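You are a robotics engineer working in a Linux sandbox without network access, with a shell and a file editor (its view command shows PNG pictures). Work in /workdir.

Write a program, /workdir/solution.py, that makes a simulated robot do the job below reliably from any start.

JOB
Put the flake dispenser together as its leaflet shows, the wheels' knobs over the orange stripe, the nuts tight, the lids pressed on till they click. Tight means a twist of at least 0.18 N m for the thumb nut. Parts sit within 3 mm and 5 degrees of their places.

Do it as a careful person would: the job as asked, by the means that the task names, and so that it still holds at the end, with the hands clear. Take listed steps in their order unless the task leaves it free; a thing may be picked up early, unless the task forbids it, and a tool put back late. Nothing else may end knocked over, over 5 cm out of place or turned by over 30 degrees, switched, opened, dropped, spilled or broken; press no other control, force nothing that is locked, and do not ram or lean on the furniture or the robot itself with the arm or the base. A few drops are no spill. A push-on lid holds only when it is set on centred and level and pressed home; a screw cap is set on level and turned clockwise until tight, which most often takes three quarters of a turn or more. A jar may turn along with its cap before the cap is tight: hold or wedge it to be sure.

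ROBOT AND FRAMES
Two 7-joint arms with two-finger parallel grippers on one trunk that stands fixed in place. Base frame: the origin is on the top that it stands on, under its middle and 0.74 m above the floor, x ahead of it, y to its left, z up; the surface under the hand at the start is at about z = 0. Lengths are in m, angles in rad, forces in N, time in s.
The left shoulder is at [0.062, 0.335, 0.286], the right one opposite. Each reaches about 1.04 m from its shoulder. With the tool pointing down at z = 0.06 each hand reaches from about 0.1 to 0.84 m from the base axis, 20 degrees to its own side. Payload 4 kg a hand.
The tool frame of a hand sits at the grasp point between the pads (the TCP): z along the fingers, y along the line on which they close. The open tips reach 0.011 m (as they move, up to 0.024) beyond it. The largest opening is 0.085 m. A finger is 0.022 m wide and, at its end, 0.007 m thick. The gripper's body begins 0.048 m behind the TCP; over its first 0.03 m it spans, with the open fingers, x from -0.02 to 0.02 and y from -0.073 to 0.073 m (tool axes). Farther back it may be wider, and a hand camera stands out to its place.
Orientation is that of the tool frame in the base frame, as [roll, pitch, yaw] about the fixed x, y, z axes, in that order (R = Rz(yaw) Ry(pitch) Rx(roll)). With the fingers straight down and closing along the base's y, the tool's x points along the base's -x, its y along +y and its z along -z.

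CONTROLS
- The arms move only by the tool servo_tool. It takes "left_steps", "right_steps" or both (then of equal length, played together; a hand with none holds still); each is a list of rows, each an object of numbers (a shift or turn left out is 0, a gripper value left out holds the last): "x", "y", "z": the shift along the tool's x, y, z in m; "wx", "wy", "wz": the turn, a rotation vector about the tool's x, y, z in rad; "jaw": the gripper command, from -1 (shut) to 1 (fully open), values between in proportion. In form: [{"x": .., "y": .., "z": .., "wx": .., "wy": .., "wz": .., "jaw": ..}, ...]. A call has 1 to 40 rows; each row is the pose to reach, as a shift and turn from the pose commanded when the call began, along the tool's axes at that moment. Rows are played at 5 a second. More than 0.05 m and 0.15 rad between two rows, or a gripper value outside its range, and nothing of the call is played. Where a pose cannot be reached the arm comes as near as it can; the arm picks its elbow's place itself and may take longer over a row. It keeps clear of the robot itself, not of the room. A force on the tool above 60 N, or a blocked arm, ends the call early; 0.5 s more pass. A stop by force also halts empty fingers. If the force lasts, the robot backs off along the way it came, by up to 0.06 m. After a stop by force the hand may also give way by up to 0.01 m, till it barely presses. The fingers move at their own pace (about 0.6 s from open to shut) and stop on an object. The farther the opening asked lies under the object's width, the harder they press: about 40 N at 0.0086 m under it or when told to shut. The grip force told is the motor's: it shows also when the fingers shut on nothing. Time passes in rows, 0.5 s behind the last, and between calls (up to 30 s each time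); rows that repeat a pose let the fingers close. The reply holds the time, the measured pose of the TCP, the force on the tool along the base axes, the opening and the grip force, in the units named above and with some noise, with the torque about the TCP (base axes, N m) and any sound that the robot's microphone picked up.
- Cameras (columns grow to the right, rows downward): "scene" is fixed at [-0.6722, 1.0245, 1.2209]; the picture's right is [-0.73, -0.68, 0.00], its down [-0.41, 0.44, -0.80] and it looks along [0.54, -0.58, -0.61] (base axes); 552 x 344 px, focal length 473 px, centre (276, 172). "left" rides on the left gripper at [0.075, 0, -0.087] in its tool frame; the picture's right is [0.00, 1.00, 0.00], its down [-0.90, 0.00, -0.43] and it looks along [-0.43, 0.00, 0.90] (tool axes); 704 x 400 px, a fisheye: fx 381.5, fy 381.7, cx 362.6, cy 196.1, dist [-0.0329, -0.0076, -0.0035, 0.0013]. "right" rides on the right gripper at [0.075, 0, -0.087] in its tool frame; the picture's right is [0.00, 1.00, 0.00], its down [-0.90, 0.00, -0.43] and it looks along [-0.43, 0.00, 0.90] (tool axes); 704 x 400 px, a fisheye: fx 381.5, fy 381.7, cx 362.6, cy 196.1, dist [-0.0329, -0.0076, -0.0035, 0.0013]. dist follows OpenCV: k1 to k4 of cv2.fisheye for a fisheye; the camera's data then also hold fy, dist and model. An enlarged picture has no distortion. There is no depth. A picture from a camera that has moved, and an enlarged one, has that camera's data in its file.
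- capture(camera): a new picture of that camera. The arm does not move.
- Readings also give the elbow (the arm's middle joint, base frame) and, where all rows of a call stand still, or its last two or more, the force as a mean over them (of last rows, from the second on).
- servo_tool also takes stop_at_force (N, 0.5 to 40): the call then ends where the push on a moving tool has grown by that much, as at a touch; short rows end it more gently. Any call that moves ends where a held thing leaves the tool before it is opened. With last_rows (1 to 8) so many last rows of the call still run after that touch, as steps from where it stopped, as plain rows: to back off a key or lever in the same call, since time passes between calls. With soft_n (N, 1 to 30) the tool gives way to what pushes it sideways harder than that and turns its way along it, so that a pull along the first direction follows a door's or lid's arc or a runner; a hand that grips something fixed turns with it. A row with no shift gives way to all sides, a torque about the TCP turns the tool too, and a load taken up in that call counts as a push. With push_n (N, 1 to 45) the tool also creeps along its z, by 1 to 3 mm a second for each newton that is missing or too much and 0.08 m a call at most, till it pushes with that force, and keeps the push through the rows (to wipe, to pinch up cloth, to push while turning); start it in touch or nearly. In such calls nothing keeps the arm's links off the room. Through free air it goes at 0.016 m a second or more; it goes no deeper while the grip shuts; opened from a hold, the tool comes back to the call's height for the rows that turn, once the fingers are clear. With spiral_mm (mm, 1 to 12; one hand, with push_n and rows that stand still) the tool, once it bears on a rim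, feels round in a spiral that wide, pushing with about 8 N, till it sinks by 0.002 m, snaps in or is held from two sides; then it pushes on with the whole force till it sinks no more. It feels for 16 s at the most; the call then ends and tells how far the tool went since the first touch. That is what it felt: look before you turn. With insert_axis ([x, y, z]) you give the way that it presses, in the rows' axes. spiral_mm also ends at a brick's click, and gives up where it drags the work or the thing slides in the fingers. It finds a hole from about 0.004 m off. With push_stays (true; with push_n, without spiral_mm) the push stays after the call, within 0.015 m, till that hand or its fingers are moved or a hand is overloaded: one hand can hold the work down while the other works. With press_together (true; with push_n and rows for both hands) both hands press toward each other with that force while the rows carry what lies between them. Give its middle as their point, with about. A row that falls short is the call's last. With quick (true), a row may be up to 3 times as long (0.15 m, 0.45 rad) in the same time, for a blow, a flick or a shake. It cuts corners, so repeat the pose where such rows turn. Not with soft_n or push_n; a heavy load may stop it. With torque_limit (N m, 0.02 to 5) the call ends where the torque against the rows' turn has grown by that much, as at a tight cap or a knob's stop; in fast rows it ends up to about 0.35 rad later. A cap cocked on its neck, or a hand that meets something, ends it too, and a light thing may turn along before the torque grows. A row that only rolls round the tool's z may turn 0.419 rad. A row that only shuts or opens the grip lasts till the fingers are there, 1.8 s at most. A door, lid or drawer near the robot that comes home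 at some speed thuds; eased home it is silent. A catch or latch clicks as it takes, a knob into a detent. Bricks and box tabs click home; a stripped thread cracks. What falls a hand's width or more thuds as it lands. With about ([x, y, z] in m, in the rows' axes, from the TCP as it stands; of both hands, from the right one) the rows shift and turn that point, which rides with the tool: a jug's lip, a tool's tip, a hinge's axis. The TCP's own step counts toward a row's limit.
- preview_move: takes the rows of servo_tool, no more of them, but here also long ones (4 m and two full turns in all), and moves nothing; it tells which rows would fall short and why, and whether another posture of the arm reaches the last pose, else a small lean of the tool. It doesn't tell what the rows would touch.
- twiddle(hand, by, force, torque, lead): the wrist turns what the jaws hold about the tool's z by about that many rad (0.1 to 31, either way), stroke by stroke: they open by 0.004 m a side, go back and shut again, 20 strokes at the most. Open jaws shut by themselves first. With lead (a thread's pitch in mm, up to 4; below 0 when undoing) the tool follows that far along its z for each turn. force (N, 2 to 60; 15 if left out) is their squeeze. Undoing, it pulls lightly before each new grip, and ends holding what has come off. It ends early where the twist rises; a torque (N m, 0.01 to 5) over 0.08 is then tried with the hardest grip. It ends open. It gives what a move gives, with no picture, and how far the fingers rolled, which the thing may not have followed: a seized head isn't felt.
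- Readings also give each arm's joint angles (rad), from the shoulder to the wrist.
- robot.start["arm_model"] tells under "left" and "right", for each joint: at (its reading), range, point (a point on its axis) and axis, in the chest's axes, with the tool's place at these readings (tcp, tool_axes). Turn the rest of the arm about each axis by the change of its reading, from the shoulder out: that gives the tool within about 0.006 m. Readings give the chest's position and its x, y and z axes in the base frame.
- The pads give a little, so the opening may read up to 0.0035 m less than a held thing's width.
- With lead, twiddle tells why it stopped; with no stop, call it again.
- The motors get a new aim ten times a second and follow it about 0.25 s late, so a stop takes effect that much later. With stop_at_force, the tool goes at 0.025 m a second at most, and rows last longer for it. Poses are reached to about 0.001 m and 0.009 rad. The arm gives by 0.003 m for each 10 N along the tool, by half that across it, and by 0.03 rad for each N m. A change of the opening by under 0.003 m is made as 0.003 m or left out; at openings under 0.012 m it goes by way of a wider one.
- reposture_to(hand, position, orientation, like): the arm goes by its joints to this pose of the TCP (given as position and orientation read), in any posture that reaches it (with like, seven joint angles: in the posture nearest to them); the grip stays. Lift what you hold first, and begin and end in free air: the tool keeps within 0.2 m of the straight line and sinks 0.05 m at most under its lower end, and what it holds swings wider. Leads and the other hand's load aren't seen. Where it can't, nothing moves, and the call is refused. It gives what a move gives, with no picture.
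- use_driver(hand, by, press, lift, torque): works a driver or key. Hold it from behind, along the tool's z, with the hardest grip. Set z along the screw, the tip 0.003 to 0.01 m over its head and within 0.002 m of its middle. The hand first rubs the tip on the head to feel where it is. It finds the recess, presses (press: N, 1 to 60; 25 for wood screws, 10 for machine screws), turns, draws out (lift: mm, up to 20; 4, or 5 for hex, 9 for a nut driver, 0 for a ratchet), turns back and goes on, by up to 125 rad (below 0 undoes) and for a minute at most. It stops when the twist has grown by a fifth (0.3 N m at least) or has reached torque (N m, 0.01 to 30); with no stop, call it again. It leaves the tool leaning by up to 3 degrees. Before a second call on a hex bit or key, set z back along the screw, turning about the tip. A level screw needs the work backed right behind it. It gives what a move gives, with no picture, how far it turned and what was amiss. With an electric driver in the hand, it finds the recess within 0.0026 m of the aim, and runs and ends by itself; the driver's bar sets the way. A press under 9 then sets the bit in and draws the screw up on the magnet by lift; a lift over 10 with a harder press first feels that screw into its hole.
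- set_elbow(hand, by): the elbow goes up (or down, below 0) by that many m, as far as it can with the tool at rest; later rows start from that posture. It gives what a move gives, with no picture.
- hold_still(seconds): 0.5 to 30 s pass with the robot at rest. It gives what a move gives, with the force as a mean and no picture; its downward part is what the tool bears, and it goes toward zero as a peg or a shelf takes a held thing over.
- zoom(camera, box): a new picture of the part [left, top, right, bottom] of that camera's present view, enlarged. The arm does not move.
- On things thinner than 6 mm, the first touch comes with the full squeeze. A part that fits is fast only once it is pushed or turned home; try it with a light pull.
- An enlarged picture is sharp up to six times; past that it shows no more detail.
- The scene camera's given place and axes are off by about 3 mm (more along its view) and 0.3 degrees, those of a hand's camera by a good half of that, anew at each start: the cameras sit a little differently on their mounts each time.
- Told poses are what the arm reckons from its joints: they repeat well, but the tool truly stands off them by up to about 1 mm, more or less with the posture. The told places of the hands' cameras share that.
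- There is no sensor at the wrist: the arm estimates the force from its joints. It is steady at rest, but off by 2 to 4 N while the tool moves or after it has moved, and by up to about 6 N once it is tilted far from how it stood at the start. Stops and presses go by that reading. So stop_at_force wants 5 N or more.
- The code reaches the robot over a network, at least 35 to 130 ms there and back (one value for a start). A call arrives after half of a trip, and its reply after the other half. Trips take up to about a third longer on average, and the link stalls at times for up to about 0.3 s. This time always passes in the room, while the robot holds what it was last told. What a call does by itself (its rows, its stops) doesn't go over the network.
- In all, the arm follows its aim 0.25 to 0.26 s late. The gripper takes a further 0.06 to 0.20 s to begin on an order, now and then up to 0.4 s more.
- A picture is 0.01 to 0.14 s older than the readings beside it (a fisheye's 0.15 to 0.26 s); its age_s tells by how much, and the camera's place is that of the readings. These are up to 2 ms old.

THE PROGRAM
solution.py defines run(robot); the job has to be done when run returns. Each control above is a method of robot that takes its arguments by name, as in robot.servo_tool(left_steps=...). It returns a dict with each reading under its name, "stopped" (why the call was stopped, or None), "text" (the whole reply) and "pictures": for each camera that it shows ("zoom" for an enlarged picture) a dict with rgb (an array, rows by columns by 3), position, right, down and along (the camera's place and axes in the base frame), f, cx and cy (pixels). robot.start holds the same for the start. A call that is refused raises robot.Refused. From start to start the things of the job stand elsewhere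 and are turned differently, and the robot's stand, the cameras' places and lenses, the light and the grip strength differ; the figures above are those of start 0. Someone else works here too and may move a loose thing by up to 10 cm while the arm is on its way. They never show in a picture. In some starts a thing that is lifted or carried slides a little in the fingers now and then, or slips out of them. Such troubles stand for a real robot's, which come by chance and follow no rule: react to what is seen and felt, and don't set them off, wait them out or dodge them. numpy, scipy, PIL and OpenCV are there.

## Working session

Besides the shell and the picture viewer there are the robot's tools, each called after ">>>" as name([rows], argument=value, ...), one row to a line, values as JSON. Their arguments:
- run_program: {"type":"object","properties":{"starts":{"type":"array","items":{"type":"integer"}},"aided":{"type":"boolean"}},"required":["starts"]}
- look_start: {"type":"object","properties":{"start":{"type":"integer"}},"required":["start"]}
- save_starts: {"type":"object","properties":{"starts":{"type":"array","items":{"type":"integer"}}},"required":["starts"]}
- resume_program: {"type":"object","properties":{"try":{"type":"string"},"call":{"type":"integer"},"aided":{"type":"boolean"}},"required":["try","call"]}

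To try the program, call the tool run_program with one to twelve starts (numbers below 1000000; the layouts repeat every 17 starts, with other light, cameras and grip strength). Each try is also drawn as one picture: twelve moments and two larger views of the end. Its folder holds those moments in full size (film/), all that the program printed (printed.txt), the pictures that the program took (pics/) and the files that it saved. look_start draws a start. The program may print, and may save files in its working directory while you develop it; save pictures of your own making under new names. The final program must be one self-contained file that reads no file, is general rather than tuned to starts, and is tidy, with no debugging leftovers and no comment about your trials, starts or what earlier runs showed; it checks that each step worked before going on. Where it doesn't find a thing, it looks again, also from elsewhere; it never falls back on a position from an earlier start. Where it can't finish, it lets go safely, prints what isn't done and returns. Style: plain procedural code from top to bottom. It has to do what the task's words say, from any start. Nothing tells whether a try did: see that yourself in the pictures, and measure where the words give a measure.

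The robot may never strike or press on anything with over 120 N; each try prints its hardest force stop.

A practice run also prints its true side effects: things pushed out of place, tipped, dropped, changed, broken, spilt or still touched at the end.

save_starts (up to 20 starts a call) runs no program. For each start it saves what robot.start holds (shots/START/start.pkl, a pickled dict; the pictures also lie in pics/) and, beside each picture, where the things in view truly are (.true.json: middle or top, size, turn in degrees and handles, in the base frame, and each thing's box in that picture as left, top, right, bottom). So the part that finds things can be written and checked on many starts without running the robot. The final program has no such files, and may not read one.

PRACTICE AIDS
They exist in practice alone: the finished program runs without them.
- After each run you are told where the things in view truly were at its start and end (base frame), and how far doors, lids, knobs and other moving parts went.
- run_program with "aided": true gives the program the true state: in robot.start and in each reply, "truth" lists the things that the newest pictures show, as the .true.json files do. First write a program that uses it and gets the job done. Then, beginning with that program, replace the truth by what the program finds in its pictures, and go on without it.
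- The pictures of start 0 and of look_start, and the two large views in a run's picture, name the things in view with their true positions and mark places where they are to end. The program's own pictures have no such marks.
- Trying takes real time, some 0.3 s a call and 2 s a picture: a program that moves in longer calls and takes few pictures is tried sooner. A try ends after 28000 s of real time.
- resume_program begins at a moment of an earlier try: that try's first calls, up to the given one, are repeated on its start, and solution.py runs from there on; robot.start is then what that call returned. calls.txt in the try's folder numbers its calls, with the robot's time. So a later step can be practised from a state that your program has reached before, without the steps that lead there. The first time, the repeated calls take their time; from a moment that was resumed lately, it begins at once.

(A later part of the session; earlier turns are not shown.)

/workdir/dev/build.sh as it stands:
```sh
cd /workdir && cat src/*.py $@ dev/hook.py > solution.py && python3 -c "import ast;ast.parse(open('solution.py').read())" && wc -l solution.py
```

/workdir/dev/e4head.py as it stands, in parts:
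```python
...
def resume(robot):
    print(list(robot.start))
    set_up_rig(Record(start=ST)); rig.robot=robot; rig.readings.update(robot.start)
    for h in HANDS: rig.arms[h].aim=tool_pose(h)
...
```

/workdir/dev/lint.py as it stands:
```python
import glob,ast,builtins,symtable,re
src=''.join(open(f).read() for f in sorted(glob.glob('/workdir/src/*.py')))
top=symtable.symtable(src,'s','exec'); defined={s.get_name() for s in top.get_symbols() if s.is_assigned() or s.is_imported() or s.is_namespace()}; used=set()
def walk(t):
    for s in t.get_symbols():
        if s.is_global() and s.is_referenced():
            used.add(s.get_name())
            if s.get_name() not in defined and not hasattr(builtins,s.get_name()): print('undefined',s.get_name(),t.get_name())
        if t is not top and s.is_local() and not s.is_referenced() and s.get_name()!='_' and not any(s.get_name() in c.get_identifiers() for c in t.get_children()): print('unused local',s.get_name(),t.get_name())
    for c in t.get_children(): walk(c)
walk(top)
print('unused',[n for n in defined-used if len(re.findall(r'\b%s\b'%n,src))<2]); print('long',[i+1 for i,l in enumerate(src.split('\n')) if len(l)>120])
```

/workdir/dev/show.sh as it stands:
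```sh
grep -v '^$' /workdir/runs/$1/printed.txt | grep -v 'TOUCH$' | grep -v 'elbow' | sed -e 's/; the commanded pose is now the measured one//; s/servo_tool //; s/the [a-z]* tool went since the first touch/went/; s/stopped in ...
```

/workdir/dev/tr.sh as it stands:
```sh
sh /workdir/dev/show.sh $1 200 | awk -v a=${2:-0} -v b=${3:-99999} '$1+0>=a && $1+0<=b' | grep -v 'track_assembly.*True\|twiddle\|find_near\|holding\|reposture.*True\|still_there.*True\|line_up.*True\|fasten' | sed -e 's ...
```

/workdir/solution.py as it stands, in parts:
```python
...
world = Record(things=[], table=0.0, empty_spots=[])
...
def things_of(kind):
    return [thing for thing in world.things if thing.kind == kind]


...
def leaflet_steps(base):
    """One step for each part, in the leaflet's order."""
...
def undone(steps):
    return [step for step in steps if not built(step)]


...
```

```bash
cd /workdir && cat dev/resume.py && cat src/90_run* && wc -l src/*
```

```text
# python3 dev/resume.py 019_start207 nut : builds solution.py that does the last step of that kind, from a resumed try of the same start
import pickle,sys,numpy as np,subprocess
np.set_printoptions(precision=9,suppress=True)
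st,log=pickle.load(open('/workdir/runs/%s/log.pkl'%sys.argv[1],'rb'))
pics={h:{k:(v.tolist() if hasattr(v,'tolist') else v) for k,v in st['pictures'][h].items() if k!='rgb'} for h in ('left','right')}
S={k:v for k,v in st.items() if k not in('pictures','text')}; S['pictures']=pics
e=log[int(sys.argv[2])-1] if sys.argv[2].isdigit() else [e for e in log if any(a['held']==sys.argv[2] for a in e['arms'].values())][-1]
open('/tmp/res.py','w').write('from numpy import array\nS=%r\nE=%r\n'%(S,{k:e[k] for k in('things','table','corr','arms')})+'''
def run(robot):
    for h in HANDS: S['pictures'][h]['rgb']=np.zeros((400,704,3))
    set_up_rig(Record(start=S)); rig.robot=robot; rig.readings.update(robot.start); robot.start.update(arm_model=S['arm_model'],pictures=S['pictures'])
    for k in S:
        if k.endswith(('position','orientation')): robot.start[k]=S[k]
    world.things=[Thing(*x) for x in E['things']]; world.table=E['table']
    for h,a in rig.arms.items(): a.correction=E['corr'][h]; a.zeros=E['arms'][h]['zeros']; a.aim=tool_pose(h)
    step=undone(leaflet_steps(things_of('base')[0]))[0]
    while not built(step) and step.tries<6:
        step.tries+=1; work_on(step)
    print('BUILT' if built(step) else 'FAILED')
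''')
subprocess.run('sh /workdir/dev/build.sh /tmp/res.py',shell=True)
# ---------------------------------------------------------------- the job

# The leaflet's steps: the part, the part that guides it, its place in the base's frame (where x is
# not zero, there is one on either side) and how far above that it first meets the dispenser, in mm.
# A nut's place is at the top of its thread.
STEPS = [("catcher", None, (0, 0, 22), 6), ("pillar", None, (108, 0, 53), 96),
         ("plate", None, (0, 0, 92), 26), ("nut", None, (108, 0, 111.5), 11),
         ("chute", "plate", (45, 0, 113), 18), ("wheel", "chute", (45, -6, 118), 48),
         ("hopper", "chute", (45, 0, 186), 9), ("lid", "hopper", (45, 0, 240.5), 7)]
# Half the length, half the width and the underside, in mm, of the shallow parts that go in corner first.
PLUGS = {"catcher": (75, 27.5, -10), "lid": (26, 26, -14)}
THREAD_PITCH, THREAD_LENGTH, TIGHT = 1.25, 7.5 * MM, 0.3
MOST_TRIES = 12


def built(step):
    """The part that a step has built in, or None."""
    return step and next((thing for thing in world.things if np.array_equal(thing.seat, step.seat)), None)


def place_of(step):
    """Where a step's part has to go, by the part that guides it or else by the base."""
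    guide = built(step.guide)
    return (guide.pose @ inverse(guide.seat) if guide else assembly()[0].pose) @ step.seat


def in_place(kind, pose, place):
    """Whether a part is down in its seat; a nut, whether it is anywhere on its thread."""
    aside, above = np.linalg.norm((pose - place)[:2, 3]), (pose - place)[2, 3]
    if kind == "nut":
        return aside < 6 * MM and -THREAD_LENGTH - 4 * MM < above < 4 * MM
    turns = [step_between(place @ same, pose)[3:6 if KINDS[kind].folds else 5] for same in symmetries(kind)]
    return aside < 4 * MM and abs(above) < 1.8 * MM and np.linalg.norm(turns, axis=1).min() < 4 * DEG


def plan_step(thing, step):
    return plan_transfer(thing, place_of(step) @ symmetries(step.kind), step.depth, 50 * DEG, makeshift=False)


def plan_detour(thing, step, leans=None):
    """Plans to put a part down where it can be taken afresh, for its seat or for a stop where it leans less."""
    leans = LEANS[thing.kind] if leans is None else leans
    for rank, lean in enumerate(leans):
        targets = resting_poses(thing, lean)
        for _ in range(8):
            plan = len(targets) and plan_transfer(thing, targets)
            if not plan:
                break
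            pose, stop = thing.pose, plan.target.pose @ plan.hold
            thing.pose = at_rest(thing.kind, stop)
            onward = plan_step(thing, step) or lean > TOPPLING and plan_detour(thing, step, leans[:rank])
            misses = np.array([gap(target, stop) for target in targets])
            targets, thing.pose = targets[(misses > (0.01, np.inf if rank else 0.6)).any(1)], pose
            if onward:
                return plan
    return None


def make_room(thing, step):
    """Moves a neighbour away that keeps the hand from a thing or from its seat."""
    ends = thing.pose, place_of(step)
    neighbours = sorted(loose_parts(), key=lambda part: min(gap(part.pose, end)[0] for end in ends))
    for neighbour in neighbours[1:5]:
        forget(neighbour)
        helps = plan_step(thing, step) or plan_detour(thing, step)
        world.things.append(neighbour)
        if helps and inspect(neighbour, None):
            for lean in LEANS[neighbour.kind]:
                targets = [pose for pose in resting_poses(neighbour, lean) if gap(pose, neighbour.pose)[0] > 0.1]
                plan = targets and plan_transfer(neighbour, np.array(targets))
                if plan:
                    shift_part(neighbour, plan)
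                    return
    give_up(thing)


def photograph_assembly(hand):
    return photograph(hand, np.vstack([skin_of(part) for part in assembly()]))


def line_up(hand, step, same):
    """Brings the held part to just above its seat, by pictures. Tells whether it is there.

    same is the turn, among those that leave the part looking the same, with which it goes in.
    """
    arm, shape, scene = rig.arms[hand], SHAPES[step.kind], obstacles(hand)
    place, guide = place_of(step), built(step.guide)
    top = max(skin_of(part)[:, 2].max() for part in assembly() if part.kind != step.kind)
    height = max(step.depth, top - carry(place, shape.skin)[:, 2].min()) + 0.025
    over = raised(place @ same, height) @ inverse(arm.hold)
    beside = [shift(*0.07 * side * unit(over[:3, 1] * [1, 1, 0])) @ over for side in SIDES]
    beside = [pose for pose in beside if reachable(hand, pose) and space_for(hand, pose, scene) > 15 * MM]
    views = []
    for pose in sorted(beside, key=lambda pose: gap(arm.aim, pose)[0])[:1] + [over]:
        arrived = travel(hand, pose)
        if not holding(hand):
            return False
        views += [photograph_assembly(hand)] if arrived else []
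    if not arrived:
        return False
    measure_hold(hand, views[-1])
    if not track_assembly(views):
        find_assembly()
        return False
    place = place_of(step) @ same
    if space_round(gripper(arm.width), place @ inverse(arm.hold), obstacles(hand)) < -MM:
        return False
    if move(hand, *[raised(place, rise) @ inverse(arm.hold) for rise in (height, step.depth + 0.014)],
            stop_at_force=10):
        return False
    view = photograph(hand, np.vstack([carry(pose, shape.skin) for pose in (place, arm.aim @ arm.hold)]))
    track_assembly([*views, view])
    if guide:
        guide.pose = match(guide.kind, guide.pose, [*views, view], freedom([1, 1, 0.02], [0.01, 0.01, 1]), 3 * MM,
                           screens_near(place[:3, 3], guide))[0]
    measure_hold(hand, view)
    return not move(hand, raised(place_of(step) @ same, step.depth + 6 * MM) @ inverse(arm.hold), stop_at_force=10)


def dip_in(hand, step, place):
    """Dips one corner of the held part into its seat, slides it against the walls there and levels it.

    Tells whether nothing was in the way.
    """
    arm, scene, ways = rig.arms[hand], obstacles(hand), []
    half_x, half_y, underside = np.array(PLUGS[step.kind]) * MM
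    for x, y in product(SIDES, SIDES):
        corner = shift(x * half_x, y * half_y, underside)
        slope = 2.5 * MM * np.array([-y / half_y, x / half_x, 0])
        ways.append([place @ shift(x * out * MM, y * out * MM, step.depth + rise * MM)
                     @ corner @ turn(lean * slope) @ inverse(arm.hold @ corner)
                     for out, rise, lean in ((-2.5, 5, 1), (-2.5, -3, 1), (1.5, -3, 1), (1.5, -3, 0), (0, -3, 0))])
    way = max(ways, key=lambda way: space_round(gripper(arm.width), way[2], scene) - (not reachable(hand, way[2])))
    return not any(move(hand, pose, stride=3 * MM, stop_at_force=10) for pose in way)


def sink(hand, step, place):
    """Lowers the held part into its seat, feeling for it where it meets a rim. Tells whether it got there."""
    arm, tolerance = rig.arms[hand], min(2.8 * MM, step.depth / 4)
    if step.kind not in PLUGS or dip_in(hand, step, place):
        lower(hand, place)
        for spiral in [{}] if step.kind in PLUGS else [{}, {"spiral_mm": 4}]:
            if tolerance < too_high(hand, place) < step.depth + 5 * MM and not arm.slipped:
                move(hand, arm.aim, rest=6, push_n=10, insert_axis=(-arm.aim[2, :3]).tolist(), **spiral)
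    if not holding(hand):
        return False
    view = photograph(hand, carry(arm.aim @ arm.hold, SHAPES[step.kind].skin))
    measure_hold(hand, view, screens_near(place[:3, 3]))
    level = gap(tool_pose(hand) @ arm.hold, place)[1] < 4.5 * DEG
    return rig.clicked or level and -3.2 * MM < too_high(hand, place) < tolerance


def insert(plan, step):
    """Puts the held part into its seat. Tells whether it went all the way."""
    hand, arm = plan.hand, rig.arms[plan.hand]
    same = inverse(place_of(step)) @ plan.target.pose @ plan.hold
    for _ in range(3):
        if holding(hand) and line_up(hand, step, same):
            place = place_of(step) @ same
            if sink(hand, step, place):
                return True
            if arm.held:
                back_off(hand, raised(arm.aim, step.depth + 0.02 - too_high(hand, place)))
    if holding(hand):
        arm.mishaps.append(plan.target.pose)
    return False


def look_at_seat(hand, step, sunk=0.0):
    """Looks for the part that was just left in its seat, or so far below. Gives it, as yet a loose thing, or None."""
    views = look_at_assembly(hand, place_of(step)[:3, 3])
    place, part = raised(place_of(step), -sunk), None
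    guesses = [(place, 1.5, 1, 3), (place, 8, 10, 8), (place @ turn(Z * 90 * DEG), 1.5, 1, 3)]
    right, *others = (match(step.kind, guess, views, freedom(*loose), reach * MM, screens_near(place[:3, 3]))
                      for guess, *loose, reach in guesses[:2 + (step.kind == "chute")])
    amiss = max(others, key=lambda found: found[1])
    pose, score = amiss if amiss[1] > right[1] + 0.03 else right
    if missing(step.kind) and score > SURE:
        part = Thing(step.kind, pose)
        world.things.append(part)
    check_tops(views)
    if missing(step.kind) and not part:
        find_near(place[:3, 3])
    return part


def stand_over(part, rise, width, roll):
    """Brings a hand, fingers down, to where their tips are by rise above a part's middle.

    The wrist's roll is chosen near the one given. Gives the hand, or None if neither gets there.
    """
    for _ in range(3):
        options = []
        for hand in HANDS:
            scene = obstacles(hand)
            for yaw in np.arange(12) * 30 * DEG:
                pose = shift(*part.pose[:3, 3] + Z * (rise + fingertip(width))) @ turn(Z * yaw) @ DOWN
                if space_round(gripper(max(width, opening(hand))), pose, scene) > 8 * MM:
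                    effort = gap(rig.arms[hand].aim, pose)[0] + abs(posture(hand, pose)[6] - roll)
                    options.append((awkwardness(hand, pose, 1) + effort, hand, pose))
        _, hand, pose = min(options, key=lambda option: option[0], default=(0, None, None))
        if hand and travel(hand, pose):
            before = part.pose
            if not track_assembly([photograph_assembly(hand)]):
                find_assembly()
            elif not move(hand, shift(*(part.pose - before)[:3, 3]) @ pose, width=width, rest=3):
                return hand
    return None


def tighten(nut, step):
    """Runs a nut that sits on its thread down till it is tight. Tells whether it is."""
    hand = stand_over(nut, 0.035, 42 * MM, -1.2)
    if not hand:
        return False
    arm = rig.arms[hand]
    above, roll, stopped = arm.aim, joints(hand)[6], None
    around = shift(*nut.pose[:3, 3] + Z * (fingertip(28 * MM) - 3.5 * MM) - above[:3, 3]) @ above
    for rise in (0.018, 0):
        stopped = stopped or move(hand, raised(around, rise), stop_at_force=10)
    for _ in range(4):
        stopped = stopped or call("twiddle", hand=hand, by=20, force=20, torque=TIGHT, lead=THREAD_PITCH)["stopped"]
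    arm.aim = tool_pose(hand)
    back_off(hand, raised(arm.aim, 0.07))
    move(hand, *[arm.aim @ turn(Z * share * (roll - joints(hand)[6])) for share in (0.5, 1)])
    forget(nut)
    seen = look_at_seat(hand, step, THREAD_LENGTH)
    home = raised(place_of(step), -THREAD_LENGTH)
    if seen and gap(seen.pose, home)[0] < 3 * MM and "torque asked" in (stopped or ""):
        seen.pose, seen.seat = home, step.seat
    return bool(built(step))


def press_home(lid):
    """Presses on a lid's knob with shut fingers, harder and harder, till it clicks. Tells whether it did."""
    hand = None if rig.clicked else stand_over(lid, 0.035, 0, 0)
    if hand:
        above = rig.arms[hand].aim
        knob = shift(*lid.pose[:3, 3] + Z * (fingertip(0) + 13 * MM) - above[:3, 3]) @ above
        if not move(hand, raised(knob, 8 * MM), stop_at_force=10):
            move(hand, raised(knob, -6 * MM), stop_at_force=6)
            for force in (15, 25, 35, 45):
                if not rig.clicked and tool_pose(hand)[2, 3] > knob[2, 3] - 5 * MM:
                    move(hand, rig.arms[hand].aim, rest=7, push_n=force)
        back_off(hand, above)
    return rig.clicked


def fasten(thing, step):
    """Counts a part that sits in its place as built in, once it is fast."""
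    place = place_of(step)
    thing.seat = step.seat
    if step.kind == "nut":
        thing.pose = raised(place, np.clip(thing.pose[2, 3] - place[2, 3], -THREAD_LENGTH, 0))
        fast = tighten(thing, step)
    else:
        thing.pose = place
        fast = step.kind != "lid" or press_home(thing)
    thing.seat, rig.clicked = step.seat if fast else None, False


def bring(step, candidates):
    """Takes the handiest of these parts to a step's seat, or at least one stage nearer to it."""
    options = [(plan_step(thing, step), thing) for thing in candidates]
    if not any(plan for plan, _ in options):
        options = [(plan_detour(thing, step), thing) for thing in candidates]
    plan, thing = min(options, key=lambda option: option[0].cost if option[0] else np.inf)
    if not inspect(thing, plan and plan.hand):
        return
    plan, rig.clicked = plan_step(thing, step), False
    if not plan:
        detour = plan_detour(thing, step)
        if detour:
            shift_part(thing, detour)
        else:
            make_room(thing, step)
    elif pick(thing, plan):
        if insert(plan, step):
            let_go(plan.hand, plan.target.back)
        elif holding(plan.hand):
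            set_aside(plan.hand)
        look_at_seat(plan.hand, step)


def work_on(step):
    """Takes a step of the leaflet one stage further."""
    if not loose_parts(step.kind):
        find_anywhere()
    at_seat = [thing for thing in loose_parts(step.kind) if gap(thing.pose, place_of(step))[0] < 0.04]
    if at_seat and (rig.clicked or in_place(step.kind, at_seat[0].pose, place_of(step))):
        fasten(at_seat[0], step)
    elif loose_parts(step.kind):
        bring(step, at_seat or loose_parts(step.kind))


def leaflet_steps(base):
    """One step for each part, in the leaflet's order."""
    steps = []
    for kind, guide_kind, (x, y, z), depth in STEPS:
        seats = [shift(side * x * MM, y * MM, z * MM) @ turn(-X * 90 * DEG * (kind == "wheel"))
                 for side in SIDES[:KINDS[kind].count]]
        for seat in sorted(seats, key=lambda seat: -(base.pose @ seat)[1, 3]):
            guide = min([step for step in steps if step.kind == guide_kind],
                        key=lambda step: gap(step.seat, seat)[0], default=None)
            steps.append(Record(kind=kind, guide=guide, seat=seat, depth=depth * MM, tries=0))
    return steps


def undone(steps):
    return [step for step in steps if not built(step)]


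def run(robot):
    set_up_rig(robot)
    for hand in HANDS:
        withdraw(hand)
        sort_out(hand)
    take_stock(survey())
    if missing("base"):
        take_stock(survey())
    if missing("base"):
        print("Nothing is done: the dispenser's base was not found.")
        return
    steps = leaflet_steps(things_of("base")[0])
    while undone(steps) and undone(steps)[0].tries < MOST_TRIES:
        step = undone(steps)[0]
        step.tries += 1
        work_on(step)
    for hand in HANDS:
        park(hand)
    if undone(steps):
        print("Not done:", ", ".join(step.kind for step in undone(steps)))
  178 src/10_geom.py
  128 src/20_models.py
  204 src/30_vision.py
  238 src/35_search.py
  185 src/40_motion.py
  165 src/50_routes.py
  266 src/60_looking.py
  167 src/70_plan.py
  169 src/80_job.py
  332 src/90_run.py
 2032 total
```

```bash
cd /workdir && cat src/80_job*
```

```text
# ---------------------------------------------------------------- handling one part

# A load in N that no single part comes near.
HEAVY = 6.3


def jaws(hand, width):
    move(hand, rig.arms[hand].aim, width=width, rest=1)


def inspect(thing, hand):
    """Measures a loose part and its neighbours from close by. Tells whether the part is where it was."""
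    shape = SHAPES[thing.kind]
    middle = carry(thing.pose, shape.middle)
    views = look_round(middle, shape.radius + 0.06, max(0.22, 2.4 * shape.radius), hand)
    if len(views) < 2:
        return True
    gone = review(views, thing)
    screens = screens_near(middle, thing)
    pose, score = settle_closely(thing.kind, thing.pose, views, screens)
    if likelihood(thing.kind, pose, score, screens) > SURE:
        thing.pose = pose
    else:
        gone.append(thing)
        give_up(thing)
    if gone:
        find_near(gone[-1].pose[:3, 3])
    return thing in world.things


def still_there(thing, hand):
    """Whether one more picture, just before the grasp, shows the thing about unmoved. Corrects its place."""
    view, screens = photograph(hand, skin_of(thing)), screens_near(thing.pose[:3, 3], thing)
    before = shift(*thing.pose[:3, 3])
    place, score = fit([(SHAPES[thing.kind], inverse(before) @ thing.pose)], before, [view],
                       freedom([4, 4, 0.3], [0.3, 0.3, 4]), 5 * MM, screens)
    distance, angle = gap(before, place)
    thing.pose = shift(*(place - before)[:3, 3]) @ thing.pose
    return score > SURE and distance < 6 * MM and angle < 4 * DEG


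def holding(hand):
    """Whether the hand still has its part. If that is lost, looks for it below."""
    arm = rig.arms[hand]
    if arm.held and (arm.slipped or opening(hand) < arm.width - 8 * MM):
        print(f"A {arm.held} has slipped out of the fingers and will be fetched again.")
        arm.held, arm.slipped, point = None, False, arm.aim[:3, 3]
        move(hand, raised(arm.aim, np.clip(world.table + 0.31 - point[2], 0, 0.06)), width=arm.width + RELEASE)
        find_near(point)
    return bool(arm.held)


def grip(thing, plan, idle_force):
    """Closes the fingers on a thing and eases it off its support. Tells whether it, and no more, is in them.

    idle_force is the upward force that the empty hand reads.
    """
    hand, arm = plan.hand, rig.arms[plan.hand]
    jaws(hand, 0)
    if abs(opening(hand) - plan.width) < 4 * MM:
        closed = arm.aim
        aside, _, deeper = step_between(plan.source.pose, tool_pose(hand))[:3]
        arm.hold, arm.width, arm.slipped = shift(-aside, 0, -deeper) @ plan.hold, plan.width, False
        stopped = move(hand, raised(closed, 0.025), stop_at_force=30)
        if arm.slipped or not stopped and idle_force - rig.readings[hand + "_force"][2] < HEAVY:
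            arm.held = thing.kind
            forget(thing)
            return True
        move(hand, closed, stop_at_force=20)
    jaws(hand, plan.source.jaws)
    return False


def pick(thing, plan):
    """Takes a thing and lifts it. Tells whether it is in the hand."""
    hand, way, arm, planned = plan.hand, plan.source, rig.arms[plan.hand], thing.pose
    jaws(hand, way.jaws)
    if not travel(hand, way.start):
        return False
    if still_there(thing, hand):
        way.start, way.pose = thing.pose @ inverse(planned) @ [way.start, way.pose]
        idle_force = rig.readings[hand + "_force"][2]
        move(hand, way.start, way.pose, stop_at_force=10)
        if gap(arm.aim, way.pose)[0] < 3 * MM and grip(thing, plan, idle_force):
            move(hand, raised(arm.aim, 0.06))
            return holding(hand)
        back_off(hand, way.start)
    arm.mishaps.append(way.pose)
    give_up(thing)
    find_near(thing.pose[:3, 3])
    return False


def measure_hold(hand, view, screens=()):
    """Measures how the part sits in the fingers, where it may have slid or swung, and a lid spun on its knob."""
    arm, tool = rig.arms[hand], tool_pose(hand)
    pieces, views = [(SHAPES[arm.held], arm.hold)], [unscreened(view, kept=2)]
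    spins, play = ((0, -12, 12), np.abs(arm.hold[:3, 2])) if arm.held == "lid" else ((0,), np.zeros(3))
    pose, score = fit(pieces, tool, views, freedom([0.6, 0.5, 0.3], [0.4, 0.6, 0.4] + 3 * play), 3 * MM, screens)
    score = max(score + 0.06, SEEN)
    half_length = np.ptp(carry(arm.hold, SHAPES[arm.held].skin)[:, 0]) / 2 / MM
    slips = [(0, *slip) for slip in product((0, -14, 14, -30, 30, -48, 48), (0, 8, -8), spins)]
    slips += [(side * slide, 0, 0, 0) for slide in np.arange(12, min(half_length - 8, 90), 12) for side in SIDES]
    for slide, swing, drop, spin in slips:
        if not slide and abs(swing) + abs(spin) < 20 or score < 0.65:
            swung = raised(tool, -drop * MM) @ shift(slide * MM) @ turn(Y * swing * DEG)
            guess = swung @ arm.hold @ turn(Z * spin * DEG) @ inverse(arm.hold)
            slid = fit(pieces, guess, views, freedom([6, 0.5, 6], [0.5, 10, 0.5] + 10 * play), 7 * MM, screens)
            if slid[1] > score:
                pose, score = slid
    arm.hold = inverse(tool) @ pose @ arm.hold


def too_high(hand, place):
    """How far the held part is above a pose."""
    return (tool_pose(hand) @ rig.arms[hand].hold)[2, 3] - place[2, 3]


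def lower(hand, place):
    """Lowers the held part toward a pose till it bears on something."""
    move(hand, raised(place, -4 * MM) @ inverse(rig.arms[hand].hold), stop_at_force=8)


def let_go(hand, back):
    """Opens the fingers a little and draws the hand back by so much."""
    arm = rig.arms[hand]
    arm.held = None
    jaws(hand, arm.width + RELEASE)
    back_off(hand, arm.aim @ shift(z=-back))


def put_down(hand, way, place):
    """Sets the held part down on the table. Tells whether the hand is empty."""
    arm = rig.arms[hand]
    if travel(hand, raised(way.pose, 0.04)) and holding(hand):
        measure_hold(hand, photograph(hand, carry(raised(place, 0.04), SHAPES[arm.held].skin)))
        move(hand, raised(place, 0.015) @ inverse(arm.hold), stop_at_force=10) or lower(hand, place)
        if holding(hand) and too_high(hand, place) < 0.012:
            world.things.append(Thing(arm.held, at_rest(arm.held, tool_pose(hand) @ arm.hold)))
            let_go(hand, way.back)
        elif arm.held:
            back_off(hand, raised(way.pose, 0.04))
    return not holding(hand)


def set_aside(hand):
    """Puts the held part down on any free spot, or at the worst on whatever is below it."""
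    arm, scene = rig.arms[hand], obstacles(hand)
    places = np.vstack([resting_poses(Thing(arm.held, None), lean) for lean in LEANS[arm.held]])
    costs = awkwardness(hand, places @ inverse(arm.hold), 80 * DEG)
    for place in places[np.argsort(costs)[:min(np.isfinite(costs).sum(), 30)]]:
        way = way_in(hand, place @ inverse(arm.hold), [RELEASE], arm.width, scene, scene, 0.04)
        if np.isfinite(way.cost) and not bad_luck(hand, way.pose):
            if put_down(hand, way, place):
                return
            arm.mishaps.append(way.pose)
    park(hand)
    move(hand, raised(arm.aim, world.table - arm.aim[2, 3]), stop_at_force=8)
    if holding(hand):
        world.things.append(Thing(arm.held, tool_pose(hand) @ arm.hold))
        let_go(hand, 0.09)


def shift_part(thing, plan):
    """Takes a loose part to another place on the table."""
    if pick(thing, plan) and not put_down(plan.hand, plan.target, plan.target.pose @ plan.hold):
        set_aside(plan.hand)
```

```bash
cd /workdir && python3 - <<'E'
s=open('dev/resume.py').read()
s=s.replace("""    step=undone(leaflet_steps(things_of('base')[0]))[0]
""","""    steps=leaflet_steps(things_of('base')[0])
    for t in world.things:
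        if t.seat is not None and t.kind!='base':
            t.seat=min((x.seat for x in steps if x.kind==t.kind),key=lambda q:np.abs(q-t.seat).sum())
    step=undone(steps)[0]; print('STEP',step.kind,[x.kind for x in undone(steps)])
""")
open('dev/resume.py','w').write(s)
E
python3 dev/resume.py 019_start229 lid && tail -12 solution.py | cut -c1-200; cat src/70_plan.py
```

```text
2236 solution.py
def fit(*a,**k):
    r=_fit(*a,**k); _sc.append(r[1]); return r
for _n in 'inspect still_there pick measure_hold lower sink put_down set_aside make_room line_up look_at_seat tighten press_home reposture fasten dip_in give_up track_assembly find_assembly find_near 
_trace('travel',lambda r:r); _trace('look_at_assembly',lambda r:r); _trace('check_tops',lambda r:not any(x.kind=='hopper' for x in assembly()+r)); _trace('holding',lambda r:r); _trace('review',lambda 
def run(robot):
    t=_tm.time()
    try: _run(robot)
    except Exception: _tb.print_exc(file=__import__('sys').stdout); print('CRASH')
    st={k:v for k,v in robot.start.items()}
    _pk.dump((st,_log),open('log.pkl','wb'))
    print('real %.0f s, in calls %.0f s, cpu %.0f, sim %s'%(_tm.time()-t,_T['call'],_tm.process_time(),rig.readings['t']))
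    print('\n'*3000)
# ---------------------------------------------------------------- choosing how to take a part

# Where each kind may be gripped, best first: x, y and z of the middle between the pads and the width
# there, in mm, and the line on which the pads close. A makeshift grip only serves to shift a part.
GRIPS = {
    "catcher": [(x, 0, 3, 55, Y) for x in (0, -25, 25, -50, 50)] + [(0, 26.2, 10, 2.6, Y)],
    "pillar": [(0, 0, z, 22, Y) for z in (20, 0, -20)],
    "plate": [(x, 0, 2.5, 56, Y) for x in (0, -25, 25, -50, 50, -75, 75)],
    "nut": [(0, 0, z, 28, Y) for z in (4, 0)],
    "chute": [(0, 0, z, 52, line) for z in (22, 9) for line in (Y, -X)],
    "wheel": [(0, 0, -35, 31, Y), (0, 0, 6, 35, Y)],
    "hopper": [(0, 0, z, 59, Y) for z in (28, 0)],
    "lid": [(0, 0, 9, 22, Y), (0, 0, -2, 60, Y)],
}
MAKESHIFT_GRIPS = {
    "catcher": [(0, 22, 0, 20, line) for line in (Z, -Z)],
    "pillar": [(0, 0, 0, 70, Z), (0, 0, 30, 22, Y)],
    "plate": [(0, 22, 0, 8, Z)],
    "nut": [(0, 0, -2, 28, Y)] + [(x, 0, 0, 16, line) for x in (0, 5) for line in (Z, -Z)],
    "chute": [(0, 0, -26, 36, Y), (0, 0, -26, 36, X), (0, 0, -8, 52, Y), (0, 0, -8, 52, X), (24.6, 0, 29, 2.8, X)],
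    "wheel": [(0, 0, 18, 35, Y), (0, 0, -7, 35, Y)],
    "hopper": [(0, 0, -25, 58, Y)] + [(x, 0, z, 58, Y) for x in (-18, 18) for z in (0, 28)],
    "lid": [(x, 0, -4, 60, Y) for x in (-18, 18)] + [(0, 23, -8.2, 11.5, line) for line in (Z, -Z)],
}
# How far off that middle the pads may sit, how far their tips reach past it (mm), and the cost of that.
BITES = [(0, 14, 0), (0, 9, 0.4), (0, 5, 1.5), (6, 7, 1.8), (-6, 7, 1.8)]
MAKESHIFT_BITES = [(5.5, 3, 5), (-5.5, 3, 5)]
# By how many degrees each kind may lean as it is put down, best first. Below TOPPLING it drops flat when let go.
LEANS = {"catcher": (0, 30, 55, 70, 180), "pillar": (0, 90), "plate": (0, 30, 55), "nut": (0, 30, 55, 90, 180),
         "chute": (0, 90, 180), "wheel": (90, 0), "hopper": (0, 90, 180), "lid": (0, 30, 55, 70, 143)}
TOPPLING = 75
RELEASE = 9 * MM


@lru_cache(maxsize=None)
def grasps_of(kind, makeshift):
    """All ways to hold a kind: the tool's poses in the model's frame, the widths and the costs."""
    found = []
    for (rank, (x, y, z, width, line)), (aside, bite, cost), pitch in product(
            enumerate(GRIPS[kind] + makeshift * MAKESHIFT_GRIPS[kind]), BITES + makeshift * MAKESHIFT_BITES,
            np.arange(24) * 15 * DEG):
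        pose = (shift(x * MM, y * MM, z * MM) @ standing_on(Y, onto=line) @ DOWN @ turn(Y * pitch)
                @ shift(aside * MM, 0, bite * MM - fingertip(width * MM)))
        if distances(gripper((width + 4) * MM).solids, carry(inverse(pose), SHAPES[kind].skin)).min() > 1.2 * MM:
            found.append((pose, width * MM, cost + 0.5 * rank + abs(x) / 16 + y / 4 + 4 * (rank >= len(GRIPS[kind]))))
    return [np.array(column) for column in zip(*found)]


def awkwardness(hand, poses, most_tilt):
    """The cost of tool poses by their tilt and by the arm's posture; inf where they will not do."""
    tilt, angles = np.arccos(np.clip(-poses[..., 2, 2], -1, 1)), posture(hand, poses)
    spare, mishaps = slack(hand, angles), bad_luck(hand, poses)
    cost = (6 * (tilt / most_tilt) ** 2 + 3 * tilt + 0.05 * angles[..., 6] ** 2 + 0.6 * angles[..., 1] ** 2
            + 2 / np.maximum(spare, 1) + 4 * mishaps)
    return np.where((spare > 1) & (tilt < most_tilt) & (mishaps < MOST_MISHAPS), cost, np.inf)


def way_in(hand, pose, spreads, width, scene, closed_scene, lift):
    """The best way for open jaws along the tool's z to a pose, from which closed ones go straight up.

    Gives its cost (inf if there is none), the pose where it begins and the opening to use.
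    """
    best = Record(cost=np.inf)
    closed = space_round(gripper(width), pose, closed_scene, 10 * MM)
    if closed < MM or not reachable(hand, raised(pose, lift)):
        return best
    closed = min(closed, *[space_round(gripper(width), raised(pose, share * lift), closed_scene, 10 * MM)
                           for share in (0.3, 1)])
    for spread_by in spreads:
        jaws, start = min(width + spread_by, OPEN), None
        space = min(closed, *[space_round(gripper(width + share * spread_by), pose, closed_scene, 10 * MM)
                              for share in (0.35, 0.7)])
        for back in np.array([0, 15, 35, 55, 72, 90]) * MM:
            here = space_round(gripper(jaws), pose @ shift(z=-back), scene, 10 * MM)
            if here < (MM if back < 0.04 else space) or not reachable(hand, pose @ shift(z=-back)):
                break
            space, start = min(space, here), pose @ shift(z=-back)
        if space >= MM and start is not None and gap(start, pose)[0] > 0.03:
            cost = (3 * MM / space) ** 2 + 0.02 / gap(start, pose)[0] + 8 * MM / spread_by
            if cost < best.cost:
                best = Record(cost=cost, start=start, back=gap(start, pose)[0], jaws=jaws, pose=pose)
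    return best


def grounded(kind, ends, holds, widths):
    """Whether each grasp (rows) of a part at each of some poses (columns) would reach into the table or board."""
    floors = np.minimum((SHAPES[kind].skin @ ends[:, 2, :3].T).min(0), world.table + 8 * MM - ends[:, 2, 3])
    return np.array([(carry(hold, gripper(width).skin) @ ends[:, 2, :3].T).min(0) < floors
                     for hold, width in zip(holds, widths)])


def plan_transfer(thing, targets, depth=0.01, most_tilt=80 * DEG, makeshift=True):
    """Chooses a hand, a grasp and one of the targets, to which the thing is lowered from depth above.

    most_tilt bounds the tool's tilt at the target. Gives None if nothing fits.
    """
    holds, widths, costs = grasps_of(thing.kind, makeshift)
    poses, guessed = [], []
    for ends, tilt in (thing.pose @ symmetries(thing.kind), 80 * DEG), (targets, most_tilt):
        poses.append(ends[None] @ holds[:, None])
        guessed.append(np.full((2, len(holds), len(ends)), np.inf))
        clear = ~grounded(thing.kind, ends, holds, widths)
        guessed[-1][:, clear] = [awkwardness(hand, poses[-1][clear], tilt) for hand in HANDS]
    checked = [np.full(cost.shape, np.inf) for cost in guessed]
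    least_guessed, least_checked = (np.array([cost.min(2) for cost in each]) for each in (guessed, checked))
    scenes = [(obstacles(hand), obstacles(hand, thing)) for hand in HANDS]
    ways = {}
    for doubt in 1 + 0.015 * np.arange(3000):
        totals = costs + np.minimum(least_guessed + doubt, least_checked).sum(0)
        if np.isinf(totals.min()):
            break
        arm, grasp = np.unravel_index(totals.argmin(), totals.shape)
        choices = [(end, arm, grasp, np.minimum(guessed[end][arm, grasp] + doubt, checked[end][arm, grasp]).argmin())
                   for end in (0, 1)]
        if all(choice in ways for choice in choices):
            return Record(hand=HANDS[arm], width=widths[grasp], hold=inverse(holds[grasp]), cost=totals.min(),
                          source=ways[choices[0]], target=ways[choices[1]])
        end, _, _, index = choice = next(choice for choice in choices if choice not in ways)
        ways[choice] = way_in(HANDS[arm], poses[end][grasp, index], [RELEASE] if end else [20 * MM, 8 * MM],
                              widths[grasp], scenes[arm][end], scenes[arm][1], depth + 0.03 if end else 0.1)
        guess, check = guessed[end][arm, grasp], checked[end][arm, grasp]
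        check[index], guess[index] = guess[index] + ways[choice].cost, np.inf
        least_guessed[end, arm, grasp], least_checked[end, arm, grasp] = guess.min(), check.min()
    return None


def free_spots(thing):
    """Some places with room for a thing and a hand: among the furnishings, or on the flat pillar board."""
    clouds = [skin_of(each)[::5, :2] for each in world.things if each.kind in FURNISHINGS]
    region = cv2.convexHull(np.vstack([*clouds, *[arm.shoulder[:2] for arm in rig.arms.values()]]).astype(np.float32))
    grid = [(x, y, world.table) for x in np.arange(0.16, 0.56, 0.02) for y in np.arange(-0.5, 0.5, 0.02)
            if cv2.pointPolygonTest(region, (x, y), True) > 0]
    grid = np.array(grid + [carry(board.pose, np.array([x, y, 8]) * MM) for board in things_of("pillar board")
                            for x, y in product(range(-80, 81, 20), repeat=2)])
    space = np.minimum(clearance(robot_stand().solids, grid) - 0.06, clearance(np.array(room()[1:]), grid) - 0.12)
    points = np.vstack([skin_of(each)[::3] for each in world.things if each is not thing])
    for index, offsets in enumerate(points - place for place in grid):
        x, y, z = offsets[offsets[:, 2] > 4 * MM].T
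        space[index] = min(space[index], (np.hypot(x, y) - 0.25 * z).min())
    spots = []
    for index in np.argsort(-space):
        if space[index] > 0.03 and all(np.linalg.norm(grid[index] - spot) > 0.07 for spot in spots):
            spots.append(grid[index])
    return spots[:10]


def resting_poses(thing, lean):
    """Poses in which a thing could be put down clear of the others, leaning by so many degrees."""
    shape, scene = SHAPES[thing.kind], obstacles(HANDS[0], thing)
    scene.solids = robot_stand().solids
    sides = (0,) if lean in (0, 180) else (0, 180) if not KINDS[thing.kind].folds else (0, 90, 180, 270)
    stances = [turn(Y * lean * DEG) @ turn(Z * side * DEG) for side in sides]
    poses = [raised(shift(*spot), -carry(stance, shape.skin)[:, 2].min()) @ turn(Z * yaw) @ stance
             for spot, stance, yaw in product(free_spots(thing), stances, np.arange(12) * 30 * DEG)]
    return np.array([pose for pose in poses if space_round(shape, pose, scene) > 20 * MM]).reshape(-1, 4, 4)


def at_rest(kind, pose):
    """How a part comes to lie when it is let go at this pose, in touch with the table."""
    if not np.cos(TOPPLING * DEG) < pose[2, 2] < np.cos(10 * DEG):
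        return pose
    skin = carry(pose, SHAPES[kind].skin)
    pivot = skin[skin[:, 2].argmin()]
    flat = shift(*pivot) @ standing_on(pose[:3, 2]) @ shift(*-pivot) @ pose
    return raised(flat, pivot[2] - carry(flat, SHAPES[kind].skin)[:, 2].min())
```

>>> resume_program(try="018_start229", call=671)

```text
start 229: the program ran to its end; ended at 2204 s after 130 calls; force stops 0; side effects: none; picture: runs/023_start229/film.png
truly, at the start (base frame, m): dispenser base middle [0.281, -0.021, 0.054], turned 178.0 degrees; crumb catcher middle [0.319, 0.278, 0.015], turned -77.0 degrees; bridge plate middle [0.428, 0.263, 0.023], turned -87.0 degrees; pillar middle [0.364, 0.42, 0.032], turned -18.0 degrees; chute middle [0.302, -0.264, 0.042], turned -93.0 degrees; paddle wheel middle [0.214, -0.278, 0.022], turned -93.0 degrees; hopper middle [0.392, -0.269, 0.055], turned -93.0 degrees; pillar middle [0.259, 0.158, 0.04], turned -87.0 degrees; chute middle [0.291, -0.443, 0.042], turned -93.0 degrees; paddle wheel middle [0.205, -0.418, 0.022], turned -93.0 degrees; hopper middle [0.199, -0.499, 0.048], turned -144.0 degrees; thumb nut middle [0.334, 0.139, 0.013], turned -69.0 degrees; hopper lid middle [0.297, -0.353, 0.022], turned -93.0 degrees; thumb nut middle [0.255, 0.22, 0.013], turned -87.0 degrees; hopper lid middle [0.386, -0.359, 0.022], turned -93.0 degrees; dispenser leaflet middle [0.586, -0.098, 0.129], turned -94.0 degrees
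truly, at the end (base frame, m): dispenser base middle [0.281, -0.021, 0.054], turned 178.0 degrees; crumb catcher middle [0.282, -0.022, 0.019], turned 178.0 degrees; bridge plate middle [0.281, -0.021, 0.088], turned -2.0 degrees; pillar middle [0.173, -0.018, 0.049], turned -98.0 degrees; chute middle [0.327, -0.023, 0.109], turned -2.0 degrees; paddle wheel middle [0.237, -0.012, 0.114], turned 178.0 degrees; hopper middle [0.237, -0.019, 0.182], turned -2.0 degrees; pillar middle [0.39, -0.025, 0.049], turned -114.0 degrees; chute middle [0.237, -0.019, 0.109], turned -2.0 degrees; paddle wheel middle [0.327, -0.016, 0.114], turned 178.0 degrees; hopper middle [0.327, -0.023, 0.182], turned -2.0 degrees; thumb nut middle [0.173, -0.018, 0.1], turned -123.0 degrees; hopper lid middle [0.327, -0.023, 0.237], turned -2.0 degrees; thumb nut middle [0.389, -0.024, 0.1], turned -122.0 degrees; hopper lid middle [0.237, -0.019, 0.237], turned -2.0 degrees; dispenser leaflet middle [0.586, -0.098, 0.129], turned -94.0 degrees
```

```bash
cd /workdir && sh dev/tr.sh 023_start229 | cut -c1-170 | head -70; sh dev/build.sh; python3 dev/lint.py | grep -v 'unused local'; cp -r src src_023
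```

```text
STEP lid ['lid']
 56 2029 search [lid@[207 -405 27]] cpu17
 56 2029 find_anywhere cpu19
 68 2079 inspect lid@[207 -405 27] right -> True [-0.6 0.7 -0.1 1.9 1.3 1.5] tilt 136 
 77 2103 pick lid@[207 -404 27] plan(right c25 t47/60 w60/80) -> True w 60.2 
 80 2112 measure_hold right [0.8 0.4 0.7 0.1 -0.1 -0.1] sc 0.69/0.72 
 82 2116 lower right [0. 1. -2.2 0.3 -0.1 0. ] 
 84 2118 put_down right -> True 
 92 2137 inspect lid@[480 -369 9] right -> True [-0.1 9.4 1.4 0. 0. 1.3] tilt 0 
 100 2155 pick lid@[480 -360 10] plan(right c5 t0/0 w22/42) -> True w 22.1 
 105 2163 measure_hold right [0. 0. 0.1 0.1 0. -0.4] sc 0.87/0.87 
 107 2166 measure_hold right [-0.3 0.3 0.2 0. -0.1 0. ] sc 0.84/0.85 
 113 2175 dip_in right lid-45 -> True [-0.3 -0.1 3.8 -0.1 0.1 0.1] 
 114 2176 lower right [0.3 0.6 0.7 -0. -0.1 0.1] 
 115 2176 measure_hold right [,[.,.],[.,.],[.,.],[.,.],[.,.],[.,.],[.,.],[.,.],[.,.],[.,.],[.,.],[.,.],[.,.]] [-0.2 -0. 
 115 2176 sink right lid-45 -> True [0.3 0.4 0.7 -0. 0. 0.1] 
 123 2191 check_tops -> [] [0.85] 
 123 2191 look_at_seat right lid-45 -> lid@[327 -23 238] [0.2 -0. 0.8 0.4 0. -0. ] sc 0.87/0.87 cpu4
 129 2203 # heard: snap
 130 2204 press_home lid@[326 -23 237] -> True 
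BUILT
real 244 s, in calls 207 s, cpu 38, sim 2204.3
2107 solution.py
unused ['run']
long []
```

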